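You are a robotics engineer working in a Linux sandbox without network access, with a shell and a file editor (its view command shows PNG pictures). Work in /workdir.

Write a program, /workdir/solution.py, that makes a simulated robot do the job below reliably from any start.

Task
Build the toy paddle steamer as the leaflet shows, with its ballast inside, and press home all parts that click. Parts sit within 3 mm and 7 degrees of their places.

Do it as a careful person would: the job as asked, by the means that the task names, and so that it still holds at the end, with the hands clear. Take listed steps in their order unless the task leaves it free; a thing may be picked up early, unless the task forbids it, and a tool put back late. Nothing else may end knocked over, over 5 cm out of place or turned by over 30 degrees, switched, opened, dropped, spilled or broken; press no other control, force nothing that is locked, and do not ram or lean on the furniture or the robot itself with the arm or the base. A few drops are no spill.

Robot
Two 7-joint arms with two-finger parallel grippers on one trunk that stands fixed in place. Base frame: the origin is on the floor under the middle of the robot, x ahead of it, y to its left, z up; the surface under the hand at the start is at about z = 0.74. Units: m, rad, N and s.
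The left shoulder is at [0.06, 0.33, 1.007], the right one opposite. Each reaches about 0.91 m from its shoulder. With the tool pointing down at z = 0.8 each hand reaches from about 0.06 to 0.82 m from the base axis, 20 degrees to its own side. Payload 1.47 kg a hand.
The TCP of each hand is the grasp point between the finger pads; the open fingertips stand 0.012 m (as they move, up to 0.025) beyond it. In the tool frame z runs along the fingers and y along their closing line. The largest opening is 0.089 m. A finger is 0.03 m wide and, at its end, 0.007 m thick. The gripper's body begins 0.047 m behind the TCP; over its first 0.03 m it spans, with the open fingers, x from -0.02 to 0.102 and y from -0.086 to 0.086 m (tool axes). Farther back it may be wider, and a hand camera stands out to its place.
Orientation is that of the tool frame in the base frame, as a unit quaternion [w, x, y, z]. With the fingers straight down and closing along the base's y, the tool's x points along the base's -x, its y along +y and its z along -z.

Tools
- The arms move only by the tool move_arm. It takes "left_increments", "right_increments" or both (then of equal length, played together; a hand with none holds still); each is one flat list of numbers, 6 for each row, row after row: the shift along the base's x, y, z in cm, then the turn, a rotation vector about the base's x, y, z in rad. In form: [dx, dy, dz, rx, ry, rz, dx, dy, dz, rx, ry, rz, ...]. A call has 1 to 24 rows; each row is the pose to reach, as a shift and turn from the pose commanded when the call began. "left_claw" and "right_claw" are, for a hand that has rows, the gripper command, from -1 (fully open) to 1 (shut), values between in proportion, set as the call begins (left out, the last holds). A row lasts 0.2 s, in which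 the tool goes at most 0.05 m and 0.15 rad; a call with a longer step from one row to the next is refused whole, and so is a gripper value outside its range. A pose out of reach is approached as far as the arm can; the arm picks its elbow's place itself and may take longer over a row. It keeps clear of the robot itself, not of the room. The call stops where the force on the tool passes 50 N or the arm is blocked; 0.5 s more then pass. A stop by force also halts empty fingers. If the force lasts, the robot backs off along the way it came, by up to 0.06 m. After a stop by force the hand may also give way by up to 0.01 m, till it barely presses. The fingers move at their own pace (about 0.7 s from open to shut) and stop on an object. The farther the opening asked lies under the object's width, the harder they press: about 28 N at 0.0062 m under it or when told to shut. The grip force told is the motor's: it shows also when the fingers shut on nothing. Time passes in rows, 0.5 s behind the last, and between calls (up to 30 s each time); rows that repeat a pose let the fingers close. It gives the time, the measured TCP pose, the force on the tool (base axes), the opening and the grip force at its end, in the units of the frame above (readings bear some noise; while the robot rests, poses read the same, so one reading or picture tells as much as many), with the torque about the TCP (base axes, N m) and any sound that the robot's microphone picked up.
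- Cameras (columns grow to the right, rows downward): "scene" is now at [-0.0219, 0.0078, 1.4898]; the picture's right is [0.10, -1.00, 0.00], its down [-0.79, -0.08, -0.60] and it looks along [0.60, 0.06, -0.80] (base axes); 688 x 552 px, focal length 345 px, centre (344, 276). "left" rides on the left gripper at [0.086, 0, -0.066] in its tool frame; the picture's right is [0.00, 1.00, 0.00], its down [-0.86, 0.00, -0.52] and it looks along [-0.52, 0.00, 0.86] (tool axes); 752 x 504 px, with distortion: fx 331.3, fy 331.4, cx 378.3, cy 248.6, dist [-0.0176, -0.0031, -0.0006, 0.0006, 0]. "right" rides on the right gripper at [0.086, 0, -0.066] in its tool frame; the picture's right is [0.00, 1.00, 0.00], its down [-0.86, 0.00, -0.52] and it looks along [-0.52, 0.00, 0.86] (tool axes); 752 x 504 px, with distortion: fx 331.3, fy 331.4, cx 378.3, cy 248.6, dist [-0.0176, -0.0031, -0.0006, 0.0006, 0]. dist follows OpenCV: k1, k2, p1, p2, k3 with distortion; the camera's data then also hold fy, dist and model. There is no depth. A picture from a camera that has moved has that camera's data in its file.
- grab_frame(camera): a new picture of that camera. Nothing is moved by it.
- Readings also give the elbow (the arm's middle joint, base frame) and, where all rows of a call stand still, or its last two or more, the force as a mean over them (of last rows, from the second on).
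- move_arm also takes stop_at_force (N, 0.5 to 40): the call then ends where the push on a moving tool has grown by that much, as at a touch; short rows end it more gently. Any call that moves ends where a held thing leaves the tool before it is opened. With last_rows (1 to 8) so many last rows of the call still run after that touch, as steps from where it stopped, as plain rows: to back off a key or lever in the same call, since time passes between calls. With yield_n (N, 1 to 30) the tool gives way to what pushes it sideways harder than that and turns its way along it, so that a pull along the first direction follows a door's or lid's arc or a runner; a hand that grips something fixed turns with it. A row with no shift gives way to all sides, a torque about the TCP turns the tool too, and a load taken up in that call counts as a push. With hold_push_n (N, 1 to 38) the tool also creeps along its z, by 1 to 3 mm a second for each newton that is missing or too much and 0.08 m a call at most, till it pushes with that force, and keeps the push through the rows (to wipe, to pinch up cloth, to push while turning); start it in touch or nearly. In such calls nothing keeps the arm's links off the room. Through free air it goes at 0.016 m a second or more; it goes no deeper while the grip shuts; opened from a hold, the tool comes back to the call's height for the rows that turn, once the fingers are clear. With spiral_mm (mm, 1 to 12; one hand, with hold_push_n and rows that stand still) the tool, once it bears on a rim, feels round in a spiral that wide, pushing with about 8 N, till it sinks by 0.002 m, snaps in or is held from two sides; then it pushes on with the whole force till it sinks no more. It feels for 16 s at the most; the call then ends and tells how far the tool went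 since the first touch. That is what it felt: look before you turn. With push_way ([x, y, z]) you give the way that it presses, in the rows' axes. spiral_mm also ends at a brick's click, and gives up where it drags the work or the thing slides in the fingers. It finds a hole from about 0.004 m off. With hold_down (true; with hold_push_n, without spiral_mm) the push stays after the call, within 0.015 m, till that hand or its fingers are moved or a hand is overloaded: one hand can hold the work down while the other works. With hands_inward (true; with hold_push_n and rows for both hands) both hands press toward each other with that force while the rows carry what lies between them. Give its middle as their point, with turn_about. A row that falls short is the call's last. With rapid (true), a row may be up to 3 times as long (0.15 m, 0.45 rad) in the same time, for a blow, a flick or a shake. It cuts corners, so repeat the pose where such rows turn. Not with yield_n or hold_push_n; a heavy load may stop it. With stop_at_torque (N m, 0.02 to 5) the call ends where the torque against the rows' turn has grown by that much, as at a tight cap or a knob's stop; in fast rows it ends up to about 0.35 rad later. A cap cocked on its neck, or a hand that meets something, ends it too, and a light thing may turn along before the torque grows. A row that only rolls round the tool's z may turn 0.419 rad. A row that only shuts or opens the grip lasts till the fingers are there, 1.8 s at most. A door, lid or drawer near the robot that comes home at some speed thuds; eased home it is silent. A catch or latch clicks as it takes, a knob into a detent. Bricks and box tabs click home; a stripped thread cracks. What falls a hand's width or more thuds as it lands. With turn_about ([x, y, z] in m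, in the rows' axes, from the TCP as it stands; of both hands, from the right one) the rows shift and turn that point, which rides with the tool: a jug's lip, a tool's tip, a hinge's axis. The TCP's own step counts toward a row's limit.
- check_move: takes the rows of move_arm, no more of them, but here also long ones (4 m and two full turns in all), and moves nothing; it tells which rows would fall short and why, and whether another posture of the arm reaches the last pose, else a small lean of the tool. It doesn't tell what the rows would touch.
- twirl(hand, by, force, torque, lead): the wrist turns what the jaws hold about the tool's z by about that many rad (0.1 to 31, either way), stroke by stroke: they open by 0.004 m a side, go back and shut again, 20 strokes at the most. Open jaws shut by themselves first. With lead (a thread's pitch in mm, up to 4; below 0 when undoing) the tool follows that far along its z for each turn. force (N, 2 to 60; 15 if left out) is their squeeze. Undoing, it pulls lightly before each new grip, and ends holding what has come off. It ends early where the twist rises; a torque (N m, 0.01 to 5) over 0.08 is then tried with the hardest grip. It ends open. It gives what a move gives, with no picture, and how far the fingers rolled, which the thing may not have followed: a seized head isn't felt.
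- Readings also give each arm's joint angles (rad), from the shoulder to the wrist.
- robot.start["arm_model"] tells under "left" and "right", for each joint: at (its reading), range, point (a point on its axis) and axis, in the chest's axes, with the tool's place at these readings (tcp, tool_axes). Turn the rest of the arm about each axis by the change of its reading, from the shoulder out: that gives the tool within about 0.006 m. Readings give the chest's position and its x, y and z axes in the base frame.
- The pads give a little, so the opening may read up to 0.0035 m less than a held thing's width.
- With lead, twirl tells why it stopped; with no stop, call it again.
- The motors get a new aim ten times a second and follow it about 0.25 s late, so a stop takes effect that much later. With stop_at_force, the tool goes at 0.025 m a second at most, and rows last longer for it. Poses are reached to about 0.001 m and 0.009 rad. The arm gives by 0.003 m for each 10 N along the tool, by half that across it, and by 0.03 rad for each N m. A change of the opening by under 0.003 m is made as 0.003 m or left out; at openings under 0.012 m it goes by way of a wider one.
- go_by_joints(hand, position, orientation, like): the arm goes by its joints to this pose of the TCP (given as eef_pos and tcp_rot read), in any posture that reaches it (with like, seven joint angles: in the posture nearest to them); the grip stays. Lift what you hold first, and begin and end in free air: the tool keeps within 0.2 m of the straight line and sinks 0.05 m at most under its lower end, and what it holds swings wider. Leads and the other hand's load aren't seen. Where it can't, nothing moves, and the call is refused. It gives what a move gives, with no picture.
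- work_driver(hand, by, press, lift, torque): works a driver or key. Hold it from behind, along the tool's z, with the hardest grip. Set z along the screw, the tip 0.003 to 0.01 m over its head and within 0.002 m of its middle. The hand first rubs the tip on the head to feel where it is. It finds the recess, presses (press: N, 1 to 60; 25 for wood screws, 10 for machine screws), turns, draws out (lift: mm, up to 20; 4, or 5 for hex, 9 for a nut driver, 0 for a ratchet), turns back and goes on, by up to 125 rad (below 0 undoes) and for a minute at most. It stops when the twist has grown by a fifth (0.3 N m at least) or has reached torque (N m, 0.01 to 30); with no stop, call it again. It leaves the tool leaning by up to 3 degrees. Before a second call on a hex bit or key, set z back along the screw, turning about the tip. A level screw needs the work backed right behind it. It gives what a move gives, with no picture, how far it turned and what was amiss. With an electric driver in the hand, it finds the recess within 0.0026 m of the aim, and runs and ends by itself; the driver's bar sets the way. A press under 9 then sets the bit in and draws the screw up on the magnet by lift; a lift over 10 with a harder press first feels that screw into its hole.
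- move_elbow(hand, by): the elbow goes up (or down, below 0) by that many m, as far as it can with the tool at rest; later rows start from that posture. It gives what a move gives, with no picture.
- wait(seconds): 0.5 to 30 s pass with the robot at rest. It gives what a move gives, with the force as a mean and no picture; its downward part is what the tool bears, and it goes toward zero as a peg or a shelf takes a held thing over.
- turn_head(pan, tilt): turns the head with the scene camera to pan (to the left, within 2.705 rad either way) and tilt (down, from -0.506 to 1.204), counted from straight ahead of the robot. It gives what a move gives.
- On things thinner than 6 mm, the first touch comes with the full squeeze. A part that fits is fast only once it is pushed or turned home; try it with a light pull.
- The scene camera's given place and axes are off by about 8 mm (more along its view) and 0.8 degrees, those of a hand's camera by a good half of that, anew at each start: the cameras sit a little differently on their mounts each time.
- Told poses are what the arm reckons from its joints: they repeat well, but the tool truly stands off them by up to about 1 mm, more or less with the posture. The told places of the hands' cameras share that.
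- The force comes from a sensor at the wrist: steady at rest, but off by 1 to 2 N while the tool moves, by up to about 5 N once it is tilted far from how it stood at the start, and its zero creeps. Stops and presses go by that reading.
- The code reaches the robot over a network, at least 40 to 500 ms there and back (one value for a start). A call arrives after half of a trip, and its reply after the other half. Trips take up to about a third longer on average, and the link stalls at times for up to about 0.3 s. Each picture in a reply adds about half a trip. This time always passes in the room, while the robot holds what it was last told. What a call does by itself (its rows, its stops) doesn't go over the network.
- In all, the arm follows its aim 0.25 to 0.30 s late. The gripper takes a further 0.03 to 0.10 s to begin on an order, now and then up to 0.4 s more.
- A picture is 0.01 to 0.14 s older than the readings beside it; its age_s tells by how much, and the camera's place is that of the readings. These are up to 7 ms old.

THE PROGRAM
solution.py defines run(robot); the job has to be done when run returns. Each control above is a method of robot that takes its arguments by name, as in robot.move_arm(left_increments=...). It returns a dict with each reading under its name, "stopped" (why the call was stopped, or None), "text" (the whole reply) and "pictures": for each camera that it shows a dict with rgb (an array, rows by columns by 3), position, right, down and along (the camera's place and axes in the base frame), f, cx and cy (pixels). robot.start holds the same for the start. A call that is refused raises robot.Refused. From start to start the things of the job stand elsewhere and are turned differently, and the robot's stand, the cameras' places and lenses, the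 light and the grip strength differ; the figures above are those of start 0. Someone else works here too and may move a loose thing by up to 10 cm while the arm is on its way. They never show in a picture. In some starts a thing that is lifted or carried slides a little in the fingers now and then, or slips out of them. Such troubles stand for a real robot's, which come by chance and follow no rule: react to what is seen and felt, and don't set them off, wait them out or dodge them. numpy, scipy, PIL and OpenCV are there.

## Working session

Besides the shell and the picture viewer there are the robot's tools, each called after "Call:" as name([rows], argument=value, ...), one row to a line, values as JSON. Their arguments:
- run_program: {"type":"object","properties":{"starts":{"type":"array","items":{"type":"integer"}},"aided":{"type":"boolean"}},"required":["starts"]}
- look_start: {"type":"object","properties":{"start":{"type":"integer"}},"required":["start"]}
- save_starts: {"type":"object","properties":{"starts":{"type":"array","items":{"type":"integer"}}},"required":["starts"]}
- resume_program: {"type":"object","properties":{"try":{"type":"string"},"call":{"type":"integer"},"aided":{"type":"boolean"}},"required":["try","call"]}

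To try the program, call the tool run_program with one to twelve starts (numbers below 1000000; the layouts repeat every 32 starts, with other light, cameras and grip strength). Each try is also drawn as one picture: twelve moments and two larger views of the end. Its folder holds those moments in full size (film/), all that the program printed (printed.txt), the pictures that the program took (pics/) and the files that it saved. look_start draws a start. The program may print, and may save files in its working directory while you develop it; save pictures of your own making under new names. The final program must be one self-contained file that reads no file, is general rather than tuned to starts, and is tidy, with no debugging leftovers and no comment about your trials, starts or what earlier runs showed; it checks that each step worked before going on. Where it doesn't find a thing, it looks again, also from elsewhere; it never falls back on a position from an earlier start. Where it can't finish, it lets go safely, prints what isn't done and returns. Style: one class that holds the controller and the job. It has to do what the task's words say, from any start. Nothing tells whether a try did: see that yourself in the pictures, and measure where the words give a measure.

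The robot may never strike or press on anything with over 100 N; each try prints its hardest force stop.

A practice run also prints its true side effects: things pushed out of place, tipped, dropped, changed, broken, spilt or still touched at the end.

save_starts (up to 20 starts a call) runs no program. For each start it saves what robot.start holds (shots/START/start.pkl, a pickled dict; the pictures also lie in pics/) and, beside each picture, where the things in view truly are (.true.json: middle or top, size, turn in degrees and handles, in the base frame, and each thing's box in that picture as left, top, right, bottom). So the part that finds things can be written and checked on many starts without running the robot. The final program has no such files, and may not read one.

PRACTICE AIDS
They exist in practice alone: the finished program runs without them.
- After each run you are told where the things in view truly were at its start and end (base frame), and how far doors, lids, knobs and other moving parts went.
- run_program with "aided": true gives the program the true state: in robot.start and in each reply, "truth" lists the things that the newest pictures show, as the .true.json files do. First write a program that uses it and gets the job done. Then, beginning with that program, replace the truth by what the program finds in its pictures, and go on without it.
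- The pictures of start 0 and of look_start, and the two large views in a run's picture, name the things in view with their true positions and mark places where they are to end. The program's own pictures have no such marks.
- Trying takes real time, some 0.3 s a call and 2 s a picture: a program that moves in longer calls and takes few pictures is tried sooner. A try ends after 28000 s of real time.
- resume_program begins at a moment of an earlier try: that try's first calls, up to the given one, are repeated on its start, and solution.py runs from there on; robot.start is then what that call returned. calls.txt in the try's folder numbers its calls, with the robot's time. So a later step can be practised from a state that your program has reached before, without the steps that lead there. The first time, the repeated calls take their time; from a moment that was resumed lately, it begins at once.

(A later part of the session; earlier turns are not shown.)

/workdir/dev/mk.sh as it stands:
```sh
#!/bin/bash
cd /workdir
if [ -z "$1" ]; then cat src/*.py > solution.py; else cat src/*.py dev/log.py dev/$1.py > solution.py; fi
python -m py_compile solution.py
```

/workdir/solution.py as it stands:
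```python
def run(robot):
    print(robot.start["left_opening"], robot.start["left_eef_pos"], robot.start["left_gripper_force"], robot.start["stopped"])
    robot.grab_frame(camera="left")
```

Call:
resume_program(try="034_start264", call=692, aided=true)

```text
start 264: the program ran to its end; ended at 1490 s after 36 calls; force stops 0; side effects: none; picture: runs/036_start264/film.png
truly, at the start (base frame, m): toy hull middle [0.634, -0.065, 0.76], turned -177.0 degrees; ballast block middle [0.625, 0.119, 0.748], turned 170.0 degrees; paddle wheel middle [0.447, 0.221, 0.762], turned -68.0 degrees; funnel band middle [0.71, -0.344, 0.747], turned 20.0 degrees; funnel band middle [0.462, -0.273, 0.747], turned -96.0 degrees; toy mast middle [0.791, -0.273, 0.781], turned -73.0 degrees; life ring middle [0.575, -0.169, 0.744], turned -95.0 degrees; main deck middle [0.803, 0.375, 0.753], turned -174.0 degrees; long cabin middle [0.63, 0.326, 0.755], turned -87.0 degrees; sun deck middle [0.542, 0.503, 0.752], turned -77.0 degrees; wheelhouse middle [0.518, -0.27, 0.753], turned 6.0 degrees; wheelhouse roof middle [0.727, 0.069, 0.747], turned 87.0 degrees; toy funnel middle [0.749, 0.147, 0.75], turned -62.0 degrees; toy barrel middle [0.454, -0.012, 0.749], turned -14.0 degrees; toy funnel middle [0.547, -0.413, 0.75], turned -167.0 degrees; toy barrel middle [0.41, -0.093, 0.749], turned 109.0 degrees
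truly, at the end (base frame, m): toy hull middle [0.613, -0.041, 0.76], turned 118.0 degrees; paddle wheel middle [0.667, -0.143, 0.77], turned -62.0 degrees; funnel band middle [0.641, -0.093, 0.846], turned -28.0 degrees; toy mast middle [0.791, -0.273, 0.781], turned -73.0 degrees; life ring middle [0.567, 0.047, 0.783], turned 71.0 degrees; main deck middle [0.602, -0.019, 0.782], turned 118.0 degrees; long cabin middle [0.624, -0.06, 0.794], turned -62.0 degrees; sun deck middle [0.624, -0.06, 0.813], turned 118.0 degrees; wheelhouse middle [0.609, -0.033, 0.826], turned 118.0 degrees; wheelhouse roof middle [0.609, -0.033, 0.841], turned 118.0 degrees; toy funnel middle [0.627, -0.067, 0.836], turned 156.0 degrees; toy barrel middle [0.456, 0.009, 0.749], turned 81.0 degrees; toy funnel middle [0.641, -0.093, 0.836], turned -92.0 degrees; toy barrel middle [0.463, -0.035, 0.749], turned 47.0 degrees; mast lamp middle [0.619, -0.254, 0.749], turned -84.0 degrees; mast holder middle [0.791, -0.273, 0.749], turned -73.0 degrees
```

```bash
cd /workdir; cat runs/036_start264/log.txt | cut -c1-220
```

```text
== [692] SHAKE OUT [ 542.3 -119.6  899.9] {'left': 18.0, 'right': 88.4}
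    693 left 6 True [ 542.7 -119.7  940.7] [ 0.4 -0.1  0.8 -0.1 -0.1  0.1] [ 0.2  0.  -0.2] [ 0.4  0.8  0.6  1.1 -0.4  1.4 -1.4] 18.0
    694 left 16 True [460.2 -39.3 840.4] [ 0.2  0.7  0.4  0.3 -0.4 -0.3] [ 0.3 -0.2  0.2] [ 0.4  0.4  0.4  1.9 -0.2  0.9  0.2] 18.0
    695 left 21 True [460.1 -40.2 779.7] [ 0.1 -0.2 -0.3  0.3 -0.4 -0.3] [ 0.3 -0.4  0.4] [ 0.4  0.5  0.4  1.9 -0.3  0.7  0.2] 18.0
    696 left 2 True [460.1 -39.8 780. ] [ 0.1  0.2  0.1  0.3 -0.3  0.3] [ 0.2 -0.3  0. ] [ 0.4  0.5  0.4  1.9 -0.3  0.7  0.2] 88.4
  shaken at [array([460., -40., 780.]), array([ 480., -470., 1030.])]
    697 left 7 True [459.8 -39.8 830.1] [-0.2  0.2  0.2  0.2 -0.2  0.2] [ 0.  -0.2  0. ] [ 0.4  0.4  0.4  1.9 -0.3  0.8  0.2] 88.4
    698 left 20 True [ 479.8  470.  1030.4] [-0.2  0.   0.4  0.   0.   0.1] [ 0.2 -0.3  0.2] [-0.2 -0.1 -0.1  2.  -0.   1.3  0. ] 88.4
  boat [ 0.2  0.   0.8 -0.1  0.1 -0.3] 0.83
  recognised; adrift False missing {'ring': 1, 'barrel': 2}
  examine ring at [570.  43. 784.] found 0.92 at [567.  47. 781.] rest (180, 0) perched True
  examine barrel at [464. -35. 749.] found 0.83 at [464. -35. 749.] rest (90, 0) perched False
  examine barrel at [457.   8. 749.] found 0.72 at [456.   8. 749.] rest (90, 0) perched False
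  things lamp:0.85 mast:0.00 ring:0.92 barrel:0.83 barrel:0.72 missing {} hull [603.3 -19.8] 118 reach [636.2]
```

```bash
cd /workdir; tail -4 runs/035_start264/calls.txt; head -3 runs/036_start264/calls.txt; sed -n '688,697p' runs/036_start264/calls.txt
```

```text
690 1386.5 s move_arm
691 1388.1 s move_arm
692 1391.3 s move_arm
693 1391.4 s grab_frame
1 4.9 s move_arm
2 7.6 s move_arm
3 9.3 s go_by_joints
688 1383.1 s move_arm
689 1385.3 s move_arm
690 1386.5 s move_arm
691 1388.1 s move_arm
692 1391.3 s move_arm
693 1393.3 s move_arm
694 1397.3 s move_arm
695 1402.1 s move_arm
696 1403.7 s move_arm
697 1405.7 s move_arm
```

```bash
cd /workdir; cat dev/none.py; dev/mk.sh none; wc solution.py; df -h /workdir | tail -1; du -sh runs
```

```text
  2241  14925 119793 solution.py
/dev/vda        252G  8.7G   73G  11% /
6.9G	runs
```

Call:
run_program(starts=[45,47,192,193,195,197,199,203], aided=true)

```text
start 45: the program ran to its end; ended at 1157 s after 556 calls; force stops 0; side effects: none; picture: runs/037_start45/film.png
truly, at the start (base frame, m): toy hull middle [0.567, 0.08, 0.76], turned -92.0 degrees; ballast block middle [0.401, 0.078, 0.748], turned -113.0 degrees; paddle wheel middle [0.392, 0.237, 0.762], turned -101.0 degrees; funnel band middle [0.388, -0.041, 0.747], turned 71.0 degrees; funnel band middle [0.498, -0.124, 0.747], turned 159.0 degrees; toy mast middle [0.611, -0.212, 0.781], turned -118.0 degrees; life ring middle [0.719, -0.433, 0.744], turned 168.0 degrees; main deck middle [0.687, 0.28, 0.753], turned -90.0 degrees; long cabin middle [0.551, 0.324, 0.755], turned -4.0 degrees; sun deck middle [0.49, 0.525, 0.752], turned -101.0 degrees; wheelhouse middle [0.48, -0.249, 0.753], turned -18.0 degrees; wheelhouse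 roof middle [0.458, 0.053, 0.747], turned 7.0 degrees; toy funnel middle [0.623, -0.101, 0.75], turned 70.0 degrees; toy barrel middle [0.665, 0.057, 0.749], turned -155.0 degrees; toy funnel middle [0.739, -0.181, 0.75], turned -146.0 degrees; toy barrel middle [0.46, -0.022, 0.749], turned 41.0 degrees
truly, at the end (base frame, m): toy hull middle [0.573, 0.081, 0.76], turned -91.0 degrees; paddle wheel middle [0.575, 0.197, 0.77], turned -91.0 degrees; funnel band middle [0.574, 0.14, 0.846], turned 21.0 degrees; funnel band middle [0.573, 0.111, 0.846], turned 125.0 degrees; toy mast middle [0.57, -0.019, 0.816], turned -104.0 degrees; life ring middle [0.57, -0.02, 0.783], turned -148.0 degrees; main deck middle [0.572, 0.057, 0.782], turned -91.0 degrees; long cabin middle [0.573, 0.103, 0.794], turned -91.0 degrees; sun deck middle [0.573, 0.103, 0.813], turned -91.0 degrees; wheelhouse middle [0.572, 0.072, 0.826], turned -92.0 degrees; wheelhouse roof middle [0.572, 0.072, 0.841], turned 88.0 degrees; toy funnel middle [0.574, 0.139, 0.836], turned 163.0 degrees; toy barrel middle [0.589, 0.02, 0.79], turned 120.0 degrees; toy funnel middle [0.573, 0.111, 0.836], turned -120.0 degrees; toy barrel middle [0.553, 0.021, 0.79], turned -107.0 degrees; mast lamp middle [0.57, -0.019, 0.852], turned -19.0 degrees
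The paddle steamer is built.

start 47: the program ran to its end; ended at 1084 s after 552 calls; force stops 0; side effects: none; picture: runs/037_start47/film.png
truly, at the start (base frame, m): toy hull middle [0.538, -0.063, 0.76], turned -129.0 degrees; ballast block middle [0.428, 0.276, 0.748], turned -109.0 degrees; paddle wheel middle [0.434, 0.145, 0.762], turned -95.0 degrees; funnel band middle [0.559, -0.239, 0.747], turned -59.0 degrees; funnel band middle [0.376, -0.059, 0.747], turned 159.0 degrees; toy mast middle [0.629, -0.392, 0.781], turned -73.0 degrees; life ring middle [0.374, -0.468, 0.744], turned -172.0 degrees; main deck middle [0.715, 0.248, 0.753], turned -9.0 degrees; long cabin middle [0.367, 0.287, 0.755], turned 87.0 degrees; sun deck middle [0.538, 0.223, 0.752], turned -67.0 degrees; wheelhouse middle [0.383, 0.045, 0.753], turned 86.0 degrees; wheelhouse roof middle [0.497, -0.326, 0.747], turned -143.0 degrees; toy funnel middle [0.38, -0.233, 0.75], turned -30.0 degrees; toy barrel middle [0.69, -0.228, 0.749], turned -52.0 degrees; toy funnel middle [0.58, -0.498, 0.75], turned 137.0 degrees; toy barrel middle [0.436, -0.394, 0.749], turned 122.0 degrees
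truly, at the end (base frame, m): toy hull middle [0.54, -0.062, 0.76], turned -129.0 degrees; paddle wheel middle [0.613, 0.028, 0.77], turned -129.0 degrees; funnel band middle [0.577, -0.017, 0.846], turned -38.0 degrees; funnel band middle [0.559, -0.039, 0.846], turned -104.0 degrees; toy mast middle [0.477, -0.14, 0.816], turned -53.0 degrees; life ring middle [0.477, -0.14, 0.783], turned -120.0 degrees; main deck middle [0.525, -0.081, 0.782], turned -129.0 degrees; long cabin middle [0.554, -0.045, 0.794], turned 51.0 degrees; sun deck middle [0.554, -0.045, 0.813], turned -129.0 degrees; wheelhouse middle [0.534, -0.069, 0.826], turned 51.0 degrees; wheelhouse roof middle [0.534, -0.069, 0.841], turned -129.0 degrees; toy funnel middle [0.577, -0.016, 0.836], turned 66.0 degrees; toy barrel middle [0.516, -0.12, 0.791], turned 65.0 degrees; toy funnel middle [0.559, -0.039, 0.836], turned -70.0 degrees; toy barrel middle [0.488, -0.097, 0.79], turned -10.0 degrees; mast lamp middle [0.477, -0.14, 0.852], turned 13.0 degrees
Setback: the deck is not where it was.
The paddle steamer is built.

start 192: the program ran to its end; ended at 1195 s after 536 calls; force stops 0; side effects: none; picture: runs/037_start192/film.png
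truly, at the start (base frame, m): toy hull middle [0.56, 0.038, 0.76], turned -95.0 degrees; ballast block middle [0.562, 0.28, 0.748], turned -125.0 degrees; paddle wheel middle [0.43, 0.291, 0.762], turned -73.0 degrees; funnel band middle [0.382, -0.078, 0.747], turned -102.0 degrees; funnel band middle [0.596, -0.212, 0.747], turned -72.0 degrees; toy mast middle [0.699, -0.317, 0.781], turned -65.0 degrees; life ring middle [0.661, -0.219, 0.744], turned 84.0 degrees; main deck middle [0.769, 0.44, 0.753], turned -4.0 degrees; long cabin middle [0.51, 0.52, 0.755], turned 21.0 degrees; sun deck middle [0.405, 0.46, 0.752], turned -85.0 degrees; wheelhouse middle [0.684, 0.255, 0.753], turned 125.0 degrees; wheelhouse roof middle [0.673, 0.079, 0.747], turned -127.0 degrees; toy funnel middle [0.454, 0.143, 0.75], turned -154.0 degrees; toy barrel middle [0.482, -0.318, 0.749], turned -175.0 degrees; toy funnel middle [0.414, -0.375, 0.75], turned -157.0 degrees; toy barrel middle [0.702, -0.047, 0.749], turned 122.0 degrees
truly, at the end (base frame, m): toy hull middle [0.563, 0.032, 0.76], turned -95.0 degrees; paddle wheel middle [0.573, 0.148, 0.77], turned -95.0 degrees; funnel band middle [0.565, 0.063, 0.846], turned -152.0 degrees; funnel band middle [0.568, 0.091, 0.846], turned -16.0 degrees; toy mast middle [0.554, -0.067, 0.816], turned -37.0 degrees; life ring middle [0.554, -0.067, 0.783], turned 91.0 degrees; main deck middle [0.56, 0.008, 0.782], turned -95.0 degrees; long cabin middle [0.564, 0.054, 0.794], turned -95.0 degrees; sun deck middle [0.564, 0.054, 0.813], turned -95.0 degrees; wheelhouse middle [0.562, 0.023, 0.826], turned 85.0 degrees; wheelhouse roof middle [0.562, 0.023, 0.841], turned 85.0 degrees; toy funnel middle [0.568, 0.091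, 0.836], turned 145.0 degrees; toy barrel middle [0.539, -0.026, 0.79], turned -150.0 degrees; toy funnel middle [0.565, 0.062, 0.836], turned -126.0 degrees; toy barrel middle [0.575, -0.029, 0.791], turned -5.0 degrees; mast lamp middle [0.554, -0.068, 0.852], turned 75.0 degrees
The paddle steamer is built.

start 193: the program ran to its end; ended at 1223 s after 577 calls; force stops 0; side effects: none; picture: runs/037_start193/film.png
truly, at the start (base frame, m): toy hull middle [0.528, 0.067, 0.76], turned -97.0 degrees; ballast block middle [0.666, -0.008, 0.748], turned 82.0 degrees; paddle wheel middle [0.388, 0.227, 0.762], turned -96.0 degrees; funnel band middle [0.517, -0.323, 0.747], turned 19.0 degrees; funnel band middle [0.618, -0.081, 0.747], turned -174.0 degrees; toy mast middle [0.661, -0.324, 0.781], turned -58.0 degrees; life ring middle [0.439, -0.131, 0.744], turned -85.0 degrees; main deck middle [0.701, 0.355, 0.753], turned 18.0 degrees; long cabin middle [0.49, 0.35, 0.755], turned -138.0 degrees; sun deck middle [0.462, 0.47, 0.752], turned -23.0 degrees; wheelhouse middle [0.62, 0.238, 0.753], turned 89.0 degrees; wheelhouse roof middle [0.63, -0.139, 0.747], turned 108.0 degrees; toy funnel middle [0.405, 0.065, 0.75], turned -3.0 degrees; toy barrel middle [0.55, -0.14, 0.749], turned 102.0 degrees; toy funnel middle [0.443, -0.339, 0.75], turned -143.0 degrees; toy barrel middle [0.445, -0.061, 0.749], turned 95.0 degrees
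truly, at the end (base frame, m): toy hull middle [0.532, 0.066, 0.76], turned -97.0 degrees; paddle wheel middle [0.545, 0.181, 0.77], turned -97.0 degrees; funnel band middle [0.536, 0.095, 0.846], turned 101.0 degrees; funnel band middle [0.539, 0.124, 0.846], turned -135.0 degrees; toy mast middle [0.52, -0.034, 0.816], turned -20.0 degrees; life ring middle [0.52, -0.034, 0.783], turned -79.0 degrees; main deck middle [0.529, 0.042, 0.782], turned -97.0 degrees; long cabin middle [0.535, 0.088, 0.794], turned 83.0 degrees; sun deck middle [0.535, 0.088, 0.813], turned -97.0 degrees; wheelhouse middle [0.531, 0.057, 0.826], turned 83.0 degrees; wheelhouse roof middle [0.531, 0.057, 0.841], turned -97.0 degrees; toy funnel middle [0.536, 0.095, 0.836], turned -128.0 degrees; toy barrel middle [0.543, 0.004, 0.79], turned -52.0 degrees; toy funnel middle [0.539, 0.124, 0.836], turned 83.0 degrees; toy barrel middle [0.507, 0.008, 0.79], turned 100.0 degrees; mast lamp middle [0.52, -0.034, 0.852], turned 77.0 degrees
Setback: the cabin is not where it was.
The paddle steamer is built.

start 195: the program ran to its end; ended at 1065 s after 563 calls; force stops 0; side effects: none; picture: runs/037_start195/film.png
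truly, at the start (base frame, m): toy hull middle [0.615, 0.044, 0.76], turned 154.0 degrees; ballast block middle [0.465, -0.209, 0.748], turned -142.0 degrees; paddle wheel middle [0.41, 0.186, 0.762], turned -64.0 degrees; funnel band middle [0.673, -0.288, 0.747], turned 128.0 degrees; funnel band middle [0.424, -0.485, 0.747], turned -47.0 degrees; toy mast middle [0.701, -0.348, 0.781], turned -102.0 degrees; life ring middle [0.693, -0.097, 0.744], turned 175.0 degrees; main deck middle [0.71, 0.324, 0.753], turned 2.0 degrees; long cabin middle [0.541, 0.325, 0.755], turned 106.0 degrees; sun deck middle [0.412, 0.417, 0.752], turned 34.0 degrees; wheelhouse middle [0.464, -0.293, 0.753], turned 103.0 degrees; wheelhouse roof middle [0.465, -0.105, 0.747], turned 26.0 degrees; toy funnel middle [0.577, -0.323, 0.75], turned 68.0 degrees; toy barrel middle [0.422, 0.094, 0.749], turned 66.0 degrees; toy funnel middle [0.398, -0.391, 0.75], turned -70.0 degrees; toy barrel middle [0.534, -0.394, 0.749], turned -144.0 degrees
truly, at the end (base frame, m): toy hull middle [0.588, 0.04, 0.76], turned 106.0 degrees; paddle wheel middle [0.62, -0.072, 0.77], turned -74.0 degrees; funnel band middle [0.596, 0.011, 0.846], turned -126.0 degrees; funnel band middle [0.604, -0.017, 0.846], turned 88.0 degrees; toy mast middle [0.561, 0.136, 0.816], turned -55.0 degrees; life ring middle [0.56, 0.136, 0.783], turned -154.0 degrees; main deck middle [0.581, 0.063, 0.782], turned 106.0 degrees; long cabin middle [0.594, 0.019, 0.794], turned 106.0 degrees; sun deck middle [0.594, 0.019, 0.813], turned 106.0 degrees; wheelhouse middle [0.585, 0.049, 0.826], turned -74.0 degrees; wheelhouse roof middle [0.585, 0.049, 0.841], turned 106.0 degrees; toy funnel middle [0.596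, 0.011, 0.836], turned 121.0 degrees; toy barrel middle [0.589, 0.103, 0.79], turned 61.0 degrees; toy funnel middle [0.604, -0.017, 0.836], turned -74.0 degrees; toy barrel middle [0.554, 0.093, 0.79], turned 151.0 degrees; mast lamp middle [0.561, 0.136, 0.852], turned -179.0 degrees
Setback: the fingers met something over the ballast.
The paddle steamer is built.

start 197: the program ran to its end; ended at 1280 s after 570 calls; force stops 0; side effects: none; picture: runs/037_start197/film.png
truly, at the start (base frame, m): toy hull middle [0.647, 0.015, 0.76], turned -34.0 degrees; ballast block middle [0.474, -0.076, 0.748], turned -119.0 degrees; paddle wheel middle [0.447, 0.083, 0.762], turned -74.0 degrees; funnel band middle [0.621, -0.336, 0.747], turned -46.0 degrees; funnel band middle [0.652, -0.447, 0.747], turned -136.0 degrees; toy mast middle [0.742, -0.264, 0.781], turned -101.0 degrees; life ring middle [0.775, -0.196, 0.744], turned -7.0 degrees; main deck middle [0.76, 0.424, 0.753], turned 164.0 degrees; long cabin middle [0.667, 0.239, 0.755], turned 151.0 degrees; sun deck middle [0.45, 0.356, 0.752], turned 39.0 degrees; wheelhouse middle [0.532, -0.257, 0.753], turned 125.0 degrees; wheelhouse roof middle [0.515, -0.189, 0.747], turned -169.0 degrees; toy funnel middle [0.589, -0.202, 0.75], turned -13.0 degrees; toy barrel middle [0.726, -0.201, 0.749], turned -133.0 degrees; toy funnel middle [0.671, -0.137, 0.75], turned -66.0 degrees; toy barrel middle [0.672, -0.292, 0.749], turned -109.0 degrees
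truly, at the end (base frame, m): toy hull middle [0.605, 0.04, 0.76], turned -75.0 degrees; paddle wheel middle [0.575, 0.152, 0.77], turned -76.0 degrees; funnel band middle [0.597, 0.069, 0.846], turned 44.0 degrees; funnel band middle [0.59, 0.097, 0.846], turned -16.0 degrees; toy mast middle [0.63, -0.057, 0.816], turned -69.0 degrees; life ring middle [0.63, -0.057, 0.783], turned 37.0 degrees; main deck middle [0.611, 0.017, 0.782], turned -75.0 degrees; long cabin middle [0.599, 0.061, 0.794], turned 104.0 degrees; sun deck middle [0.599, 0.061, 0.813], turned -75.0 degrees; wheelhouse middle [0.607, 0.031, 0.826], turned -75.0 degrees; wheelhouse roof middle [0.607, 0.031, 0.841], turned -76.0 degrees; toy funnel middle [0.59, 0.097, 0.836], turned 150.0 degrees; toy barrel middle [0.637, -0.014, 0.79], turned 95.0 degrees; toy funnel middle [0.597, 0.069, 0.836], turned -90.0 degrees; toy barrel middle [0.602, -0.023, 0.791], turned 145.0 degrees; mast lamp middle [0.63, -0.057, 0.852], turned 98.0 degrees
Setback: the fingers missed the barrel.
The paddle steamer is built.

start 199: the program ran to its end; ended at 1225 s after 569 calls; force stops 0; side effects: none; picture: runs/037_start199/film.png
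truly, at the start (base frame, m): toy hull middle [0.708, 0.151, 0.76], turned -4.0 degrees; ballast block middle [0.637, 0.034, 0.748], turned -167.0 degrees; paddle wheel middle [0.557, 0.324, 0.762], turned -99.0 degrees; funnel band middle [0.628, -0.308, 0.747], turned -130.0 degrees; funnel band middle [0.534, -0.273, 0.747], turned 120.0 degrees; toy mast middle [0.778, -0.304, 0.781], turned -102.0 degrees; life ring middle [0.677, -0.235, 0.744], turned 88.0 degrees; main deck middle [0.736, 0.28, 0.753], turned -14.0 degrees; long cabin middle [0.616, 0.46, 0.755], turned -111.0 degrees; sun deck middle [0.5, 0.149, 0.752], turned -36.0 degrees; wheelhouse middle [0.457, 0.289, 0.753], turned -31.0 degrees; wheelhouse roof middle [0.575, -0.173, 0.747], turned 173.0 degrees; toy funnel middle [0.567, -0.066, 0.75], turned -141.0 degrees; toy barrel middle [0.73, -0.044, 0.749], turned 161.0 degrees; toy funnel middle [0.677, -0.172, 0.75], turned 65.0 degrees; toy barrel middle [0.786, 0.029, 0.749], turned -133.0 degrees
truly, at the end (base frame, m): toy hull middle [0.546, 0.019, 0.76], turned 60.0 degrees; paddle wheel middle [0.488, -0.081, 0.77], turned -120.0 degrees; funnel band middle [0.531, -0.008, 0.846], turned -86.0 degrees; funnel band middle [0.516, -0.033, 0.846], turned -179.0 degrees; toy mast middle [0.596, 0.106, 0.816], turned -56.0 degrees; life ring middle [0.596, 0.105, 0.783], turned 118.0 degrees; main deck middle [0.558, 0.04, 0.782], turned 60.0 degrees; long cabin middle [0.535, 0.0, 0.794], turned 60.0 degrees; sun deck middle [0.535, 0.0, 0.813], turned 60.0 degrees; wheelhouse middle [0.55, 0.027, 0.826], turned -120.0 degrees; wheelhouse roof middle [0.55, 0.027, 0.841], turned -120.0 degrees; toy funnel middle [0.531, -0.007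, 0.836], turned 88.0 degrees; toy barrel middle [0.56, 0.08, 0.79], turned 147.0 degrees; toy funnel middle [0.516, -0.032, 0.836], turned -45.0 degrees; toy barrel middle [0.591, 0.062, 0.791], turned -130.0 degrees; mast lamp middle [0.596, 0.105, 0.852], turned -68.0 degrees
The paddle steamer is built.

start 203: the program ran to its end; ended at 1119 s after 516 calls; force stops 0; side effects: none; picture: runs/037_start203/film.png
truly, at the start (base frame, m): toy hull middle [0.59, -0.046, 0.76], turned 76.0 degrees; ballast block middle [0.367, -0.018, 0.748], turned -158.0 degrees; paddle wheel middle [0.404, 0.173, 0.762], turned -102.0 degrees; funnel band middle [0.367, -0.214, 0.747], turned 25.0 degrees; funnel band middle [0.695, -0.467, 0.747], turned 170.0 degrees; toy mast middle [0.645, -0.382, 0.781], turned -65.0 degrees; life ring middle [0.671, -0.314, 0.744], turned -37.0 degrees; main deck middle [0.731, 0.269, 0.753], turned 100.0 degrees; long cabin middle [0.452, 0.301, 0.755], turned 172.0 degrees; sun deck middle [0.569, 0.171, 0.752], turned 51.0 degrees; wheelhouse middle [0.519, -0.245, 0.753], turned 64.0 degrees; wheelhouse roof middle [0.438, -0.322, 0.747], turned 4.0 degrees; toy funnel middle [0.501, -0.322, 0.75], turned -128.0 degrees; toy barrel middle [0.645, -0.212, 0.749], turned 101.0 degrees; toy funnel middle [0.723, -0.167, 0.75], turned -94.0 degrees; toy barrel middle [0.402, -0.134, 0.749], turned -32.0 degrees
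truly, at the end (base frame, m): toy hull middle [0.598, -0.045, 0.76], turned 77.0 degrees; paddle wheel middle [0.572, -0.158, 0.77], turned -103.0 degrees; funnel band middle [0.585, -0.102, 0.846], turned -20.0 degrees; funnel band middle [0.592, -0.074, 0.846], turned -129.0 degrees; toy mast middle [0.622, 0.053, 0.816], turned -33.0 degrees; life ring middle [0.621, 0.052, 0.783], turned -13.0 degrees; main deck middle [0.604, -0.021, 0.782], turned 77.0 degrees; long cabin middle [0.593, -0.066, 0.794], turned -103.0 degrees; sun deck middle [0.593, -0.066, 0.813], turned 77.0 degrees; wheelhouse middle [0.601, -0.036, 0.826], turned 77.0 degrees; wheelhouse roof middle [0.601, -0.036, 0.841], turned 76.0 degrees; toy funnel middle [0.592, -0.074, 0.836], turned 123.0 degrees; toy barrel middle [0.595, 0.018, 0.79], turned 137.0 degrees; toy funnel middle [0.585, -0.102, 0.836], turned -88.0 degrees; toy barrel middle [0.63, 0.01, 0.79], turned -118.0 degrees; mast lamp middle [0.622, 0.053, 0.852], turned 72.0 degrees
The paddle steamer is built.
```

```bash
cd /workdir; cat dev/an.py | head -30; python dev/an.py 037 | cut -c1-230 | head -80
```

```text
import sys,re,glob
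for d in sorted(sum((glob.glob(f'/workdir/runs/{a}*') for a in sys.argv[1:]),[]),key=lambda d:(d[:17],int(d.split('start')[1]))):
    L=open(d+'/log.txt').read().split('\n'); head=''; shown=None
    print('#####',d.split('/')[-1],L[-2][:60])
    for i,l in enumerate(L):
        if l.startswith('=='):
            head=re.sub(r' clock.*','',l)
            if 'TIGHT' in l: print(head[:85]); shown=head
            continue
        bad=any(k in l for k in('####','Setback','NOT SITTING','examine','Traceback','Error','REFUSED','While letting','Not done','TURNED','TIPS none','thud','fall short','blocked'))
        if 'stopped' in l and 'spiral' not in l and 'held thing' not in l: bad=True
        m=re.search(r'F2 (stop|free) \[\s*(\S+)\s+(\S+)\s+(\S+)',l)
        if m and float(m[4])>3: bad=True; l=l[:70]
        if l.startswith('  things') and 'missing {}' not in l: bad=True; l=l[l.index('missing'):]
        m=re.search(r'sits (.*?) \d \[.*?\] (\S+) other (\S+)',l)
        if m and max(float(m[2]),float(m[3]))<0.55: bad=True
        m=re.match(r'  boat .* (\S+)$',l)
        if m and (m[1]=='None' or float(m[1])<0.58): bad=True
        if bad:
            if shown!=head: print(head[:75]); shown=head
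            print('   ',re.sub(r' +',' ',l)[:170])
##### 037_start45 end 556 1156.5 2067 done 17 fast 10
##### 037_start47 end 552 1084.4 1967 done 17 fast 10
== [92] deck -> main deck left cost 2.6 w40 tilt 0/0 at [715. 248.]
    Setback: the deck is not where it was.
     examine deck at [680. 298. 753.] found 0.88 at [679. 298. 753.] rest (0, 0) perched False
##### 037_start192 end 536 1194.5 2088 done 17 fast 10
##### 037_start193 end 577 1222.7 2188 done 17 fast 10
== [126] cabin -> long cabin left cost 1.4 w47.2 tilt 20/20 at [490. 349.]
    Setback: the cabin is not where it was.
     examine cabin at [575. 298. 755.] found 0.92 at [574. 298. 755.] rest (0, 0) perched False
##### 037_start195 end 563 1065.3 1902 done 17 fast 10
== [59] ballast -> ballast left cost 2.2 w50 tilt 0/0 at [ 463. -209.]
    Setback: the fingers met something over the ballast.
     examine ballast at [ 412. -225. 748.] found 0.80 at [ 412. -225. 748.] rest (0, 0) perched False
##### 037_start197 end 570 1279.6 2309 done 17 fast 10
== [377] barrel -> (90, 0) right cost 5.9 w18 tilt 0/0 at [ 672. -292.]
    Setback: the fingers missed the barrel.
     examine barrel at [ 617. -230. 749.] found 0.69 at [ 617. -230. 749.] rest (90, 0) perched False
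##### 037_start199 end 569 1224.5 2198 done 17 fast 10
== [234] funnel -> (90, 0) right cost 9.1 w46 TIGHT tilt 10/10 at [566. -67.]
##### 037_start203 end 516 1119.0 2023 done 17 fast 10
```

```bash
cd /workdir; cat src/d_vision.py; 
```

```text
# ---------------------------------------------------------------- cameras

def new_view(picture, errors=np.zeros(10), screens=()):
    """A picture with its camera's pose and optics; screens are things that stand before the lens."""
    axes = np.array([picture["right"], picture["down"], picture["along"]]).T
    told = frame(1000 * np.array(picture["position"]), Rotation.from_matrix(axes).as_matrix())
    image = cv2.GaussianBlur(picture["rgb"].astype(np.float32), (0, 0), 0.7)
    optics = np.array([picture["f"], picture.get("fy", picture["f"]), picture["cx"], picture["cy"],
                       *picture.get("dist", np.zeros(5))])
    view = Record(told=told, optics=optics, image=image, screens=list(screens))
    correct(view, errors)
    return view


def correct(view, errors):
    """errors: the camera's shift and turn on its mount, then those of its focal length, centre and k1."""
    view.pose = view.told @ nudged(np.eye(4), errors[:6])
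    view.focal, view.centre = view.optics[:2] * (1 + errors[6]), view.optics[2:4] + errors[7:9]
    view.lens = view.optics[4:] + np.r_[errors[9], 0, 0, 0, 0]


def project(view, points):
    local = apply(inv(view.pose), points)
    x, y = (local[:, :2] / np.maximum(local[:, 2:], 1)).T
    k1, k2, p1, p2, k3 = view.lens
    square = np.minimum(x * x + y * y, 3)
    gain = 1 + square * (k1 + square * (k2 + square * k3))
    return np.c_[x * gain + 2 * p1 * x * y + p2 * (square + 2 * x * x),
                 y * gain + p1 * (square + 2 * y * y) + 2 * p2 * x * y] * view.focal + view.centre


def on_level(view, pixels, z):
    """Where the lines of sight through these pixels meet the height z."""
    flat = (np.reshape(pixels, (-1, 1, 2)) - view.centre) / view.focal
    flat = cv2.undistortPoints(flat, np.eye(3), view.lens).reshape(-1, 2)
    rays = np.c_[flat, np.ones(len(flat))] @ view.pose[:3, :3].T
    return view.pose[:3, 3] + rays * (z - view.pose[2, 3]) / np.minimum(rays[:, 2:], -1e-3)


def pick_from(image, pixels, method=cv2.INTER_LINEAR):
    return cv2.remap(image, pixels.astype(np.float32), None, method, borderMode=cv2.BORDER_REPLICATE)


def in_sight(view, points, others):
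    """Which points are in the picture and not behind one of the others."""
    pixels, eye = project(view, points), view.pose[:3, 3]
    seen = (pixels > 4).all(1) & (pixels < np.array(view.image.shape[1::-1]) - 5).all(1)
    seen &= (points - eye) @ view.pose[:3, 2] > 25
    for other in [*others, *view.screens]:
        back = inv(other.pose)
        if seen.any():
            seen[seen] = ~hidden(other.shape, apply(back, eye), apply(back, points[seen]))
    return seen


def visible_edges(view, thing, others=()):
    points, normals, outline, clear = contour(thing.shape, apply(inv(thing.pose), view.pose[:3, 3]))
    seen = in_sight(view, apply(thing.pose, clear), [other for other in others if other is not thing])
    return apply(thing.pose, points[seen]), normals[seen] @ thing.pose[:3, :3].T, outline[seen]


def edge_pixels(view, points, normals):
    """The edges' pixels, their directions in the picture and the pixels to a millimetre."""
    pixels = project(view, points)
    step = 10 * (project(view, points + 0.1 * normals) - pixels)
    return pixels, unit(step), norm(step, axis=1)


# ---------------------------------------------------------------- fitting shapes to pictures

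def match(view, thing, others, reach):
    """Looks across each of the thing's edges for an edge in the picture: reach pixels each way, more if it is close."""
    points, normals, outline = visible_edges(view, thing, others)
    if len(points) < 4:
        return None
    pixels, ways, scale = edge_pixels(view, points, normals)
    reach = round(2 * reach * np.clip(np.median(scale) / 2.2, 1, 2.5)) / 2
    steps = np.arange(-reach - 1.5, reach + 1.6, 0.5)
    line, side = pixels[:, None] + steps[:, None] * ways[:, None], ways[:, None, ::-1] * (1, -1)
    left, middle, right = (pick_from(view.image, line + k * side, cv2.INTER_CUBIC) for k in (-1, 0, 1))
    profile = (left + middle + right) / 3
    across = norm(profile[:, 4:] - profile[:, :-4], axis=2) / 2
    strength = np.maximum(across - 0.35 * norm(left - right, axis=2)[:, 2:-2], 0)[:, 1:-1]
    peaks = (across[:, 1:-1] >= across[:, 2:]) & (across[:, 1:-1] > across[:, :-2])
    row, expected, window = np.arange(len(points)), np.zeros(len(points)), reach
    if reach > 3:
        # First the shift and turn of all edges together that suit best, then each edge near that.
        arms = pixels - pixels.mean(0)
        effects = np.c_[ways, (arms * side[:, 0]).sum(1) / max(norm(arms, axis=1).max(), 2 * reach)]
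        moves = (np.mgrid[-8:9, -8:9, -8:9:2] * max(1, reach / 8)).reshape(3, -1)
        sizes = (norm(moves[:2], axis=0) + abs(moves[2])) / reach
        moves, some = moves[:, sizes <= 1], row[::len(row) // 250 + 1]
        support = np.minimum(strength, 12)[some[:, None], np.round(2 * (effects[some] @ moves + reach)).astype(int)]
        expected = effects @ moves[:, (support.sum(0) * (1 - 0.2 * sizes[sizes <= 1] ** 2)).argmax()]
        window = max(3, 0.4 * reach)
    merit = peaks * np.sqrt(strength) * np.exp(-((steps[3:-3] - expected[:, None]) / window) ** 2)
    best = merit.argmax(1)
    before, peak, after = (across[row, best + k] for k in range(3))
    found = merit[row, best] > 0
    miss = found * (steps[best + 3] + 0.25 * (before - after) / np.minimum(before - 2 * peak + after, -1e-6))
    weight = found * np.clip((strength[row, best] - 2) / 7, 0, 1)
    trust = weight / (1 + (4 * (miss - expected) / window) ** 2) / (0.12 + 0.02 * scale ** 2) / np.sqrt(len(points))
    return Record(view=view, thing=thing, points=apply(inv(thing.pose), points), outline=outline, ways=ways,
                  normals=normals @ view.pose[:3, :3] * scale[:, None], pixels=pixels + miss[:, None] * ways,
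                  borne=weight * (abs(miss) < np.maximum(1, 0.35 * scale)), trust=trust)


def freedom(members, origin, spread):
    """Things that may move as one about origin; spread: how far, along and round its axes.
    With no origin, the members are views that share their camera's errors."""
    return Record(members=members, poses=[member.pose for member in members], origin=origin,
                  spread=np.array(spread, float), step=np.zeros(len(spread)))


def slopes(m, points, unknown):
    """How a match's errors change with the unknown's step."""
    normals = m.normals @ m.view.pose[:3, :3].T
    origin = m.view.pose if unknown.origin is None else unknown.origin
    rows = np.c_[normals @ origin[:3, :3], np.cross(points - origin[:3, 3], normals) @ origin[:3, :3]]
    if unknown.origin is None:
        out = m.pixels - m.view.centre
        zoom = (out * m.ways).sum(1)
        return np.c_[-rows, zoom, m.ways, zoom * ((out / m.view.focal) ** 2).sum(1)]
    return rows


def solve(matches, unknowns):
    """One least-squares step for all the unknowns."""
    ends = np.cumsum([len(unknown.step) for unknown in unknowns])
    stiffness = np.concatenate([unknown.spread ** -2 for unknown in unknowns])
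    normal, pull = np.diag(stiffness), -stiffness * np.concatenate([unknown.step for unknown in unknowns])
    for m in matches:
        points = apply(m.thing.pose, m.points)
        error = ((project(m.view, points) - m.pixels) * m.ways).sum(1)
        rows = np.zeros((len(points), len(pull)))
        for end, unknown in zip(ends, unknowns):
            if any(member is m.thing or member is m.view for member in unknown.members):
                rows[:, end - len(unknown.step):end] = slopes(m, points, unknown)
        # Blur swells or shrinks an outline as a whole, which must not be taken for distance.
        swell, give = rows.T @ (m.trust * m.outline), m.trust @ m.outline + 16
        normal += rows.T @ (rows * m.trust[:, None]) - np.outer(swell, swell) / give
        pull -= rows.T @ (m.trust * error) - swell * ((m.trust * m.outline) @ error) / give
    for unknown, step in zip(unknowns, np.split(np.linalg.solve(normal, pull), ends[:-1])):
        unknown.step = unknown.step + step
        for member, pose in zip(unknown.members, unknown.poses):
            if unknown.origin is None:
                correct(member, unknown.step)
            else:
                member.pose = unknown.origin @ nudged(np.eye(4), unknown.step) @ inv(unknown.origin) @ pose


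def fit(views, groups, others, reaches=(6, 4, 2.5, 1.5, 1.5), mounts=()):
    """Moves the groups till their edges lie on those in the views. Gives the last matches."""
    matches = []
    for reach in reaches:
        matches = [match(view, thing, others, reach) for view in views for group in groups for thing in group.members]
        matches = [m for m in matches if m]
        solve(matches, [*groups, *mounts])
    return matches


def edge_count(matches):
    return sum(len(m.points) for m in matches)


def agreement(matches, least=12):
    """The share of the edges in sight that the pictures bear out."""
    return sum(m.borne.sum() for m in matches) / max(edge_count(matches), least)
```

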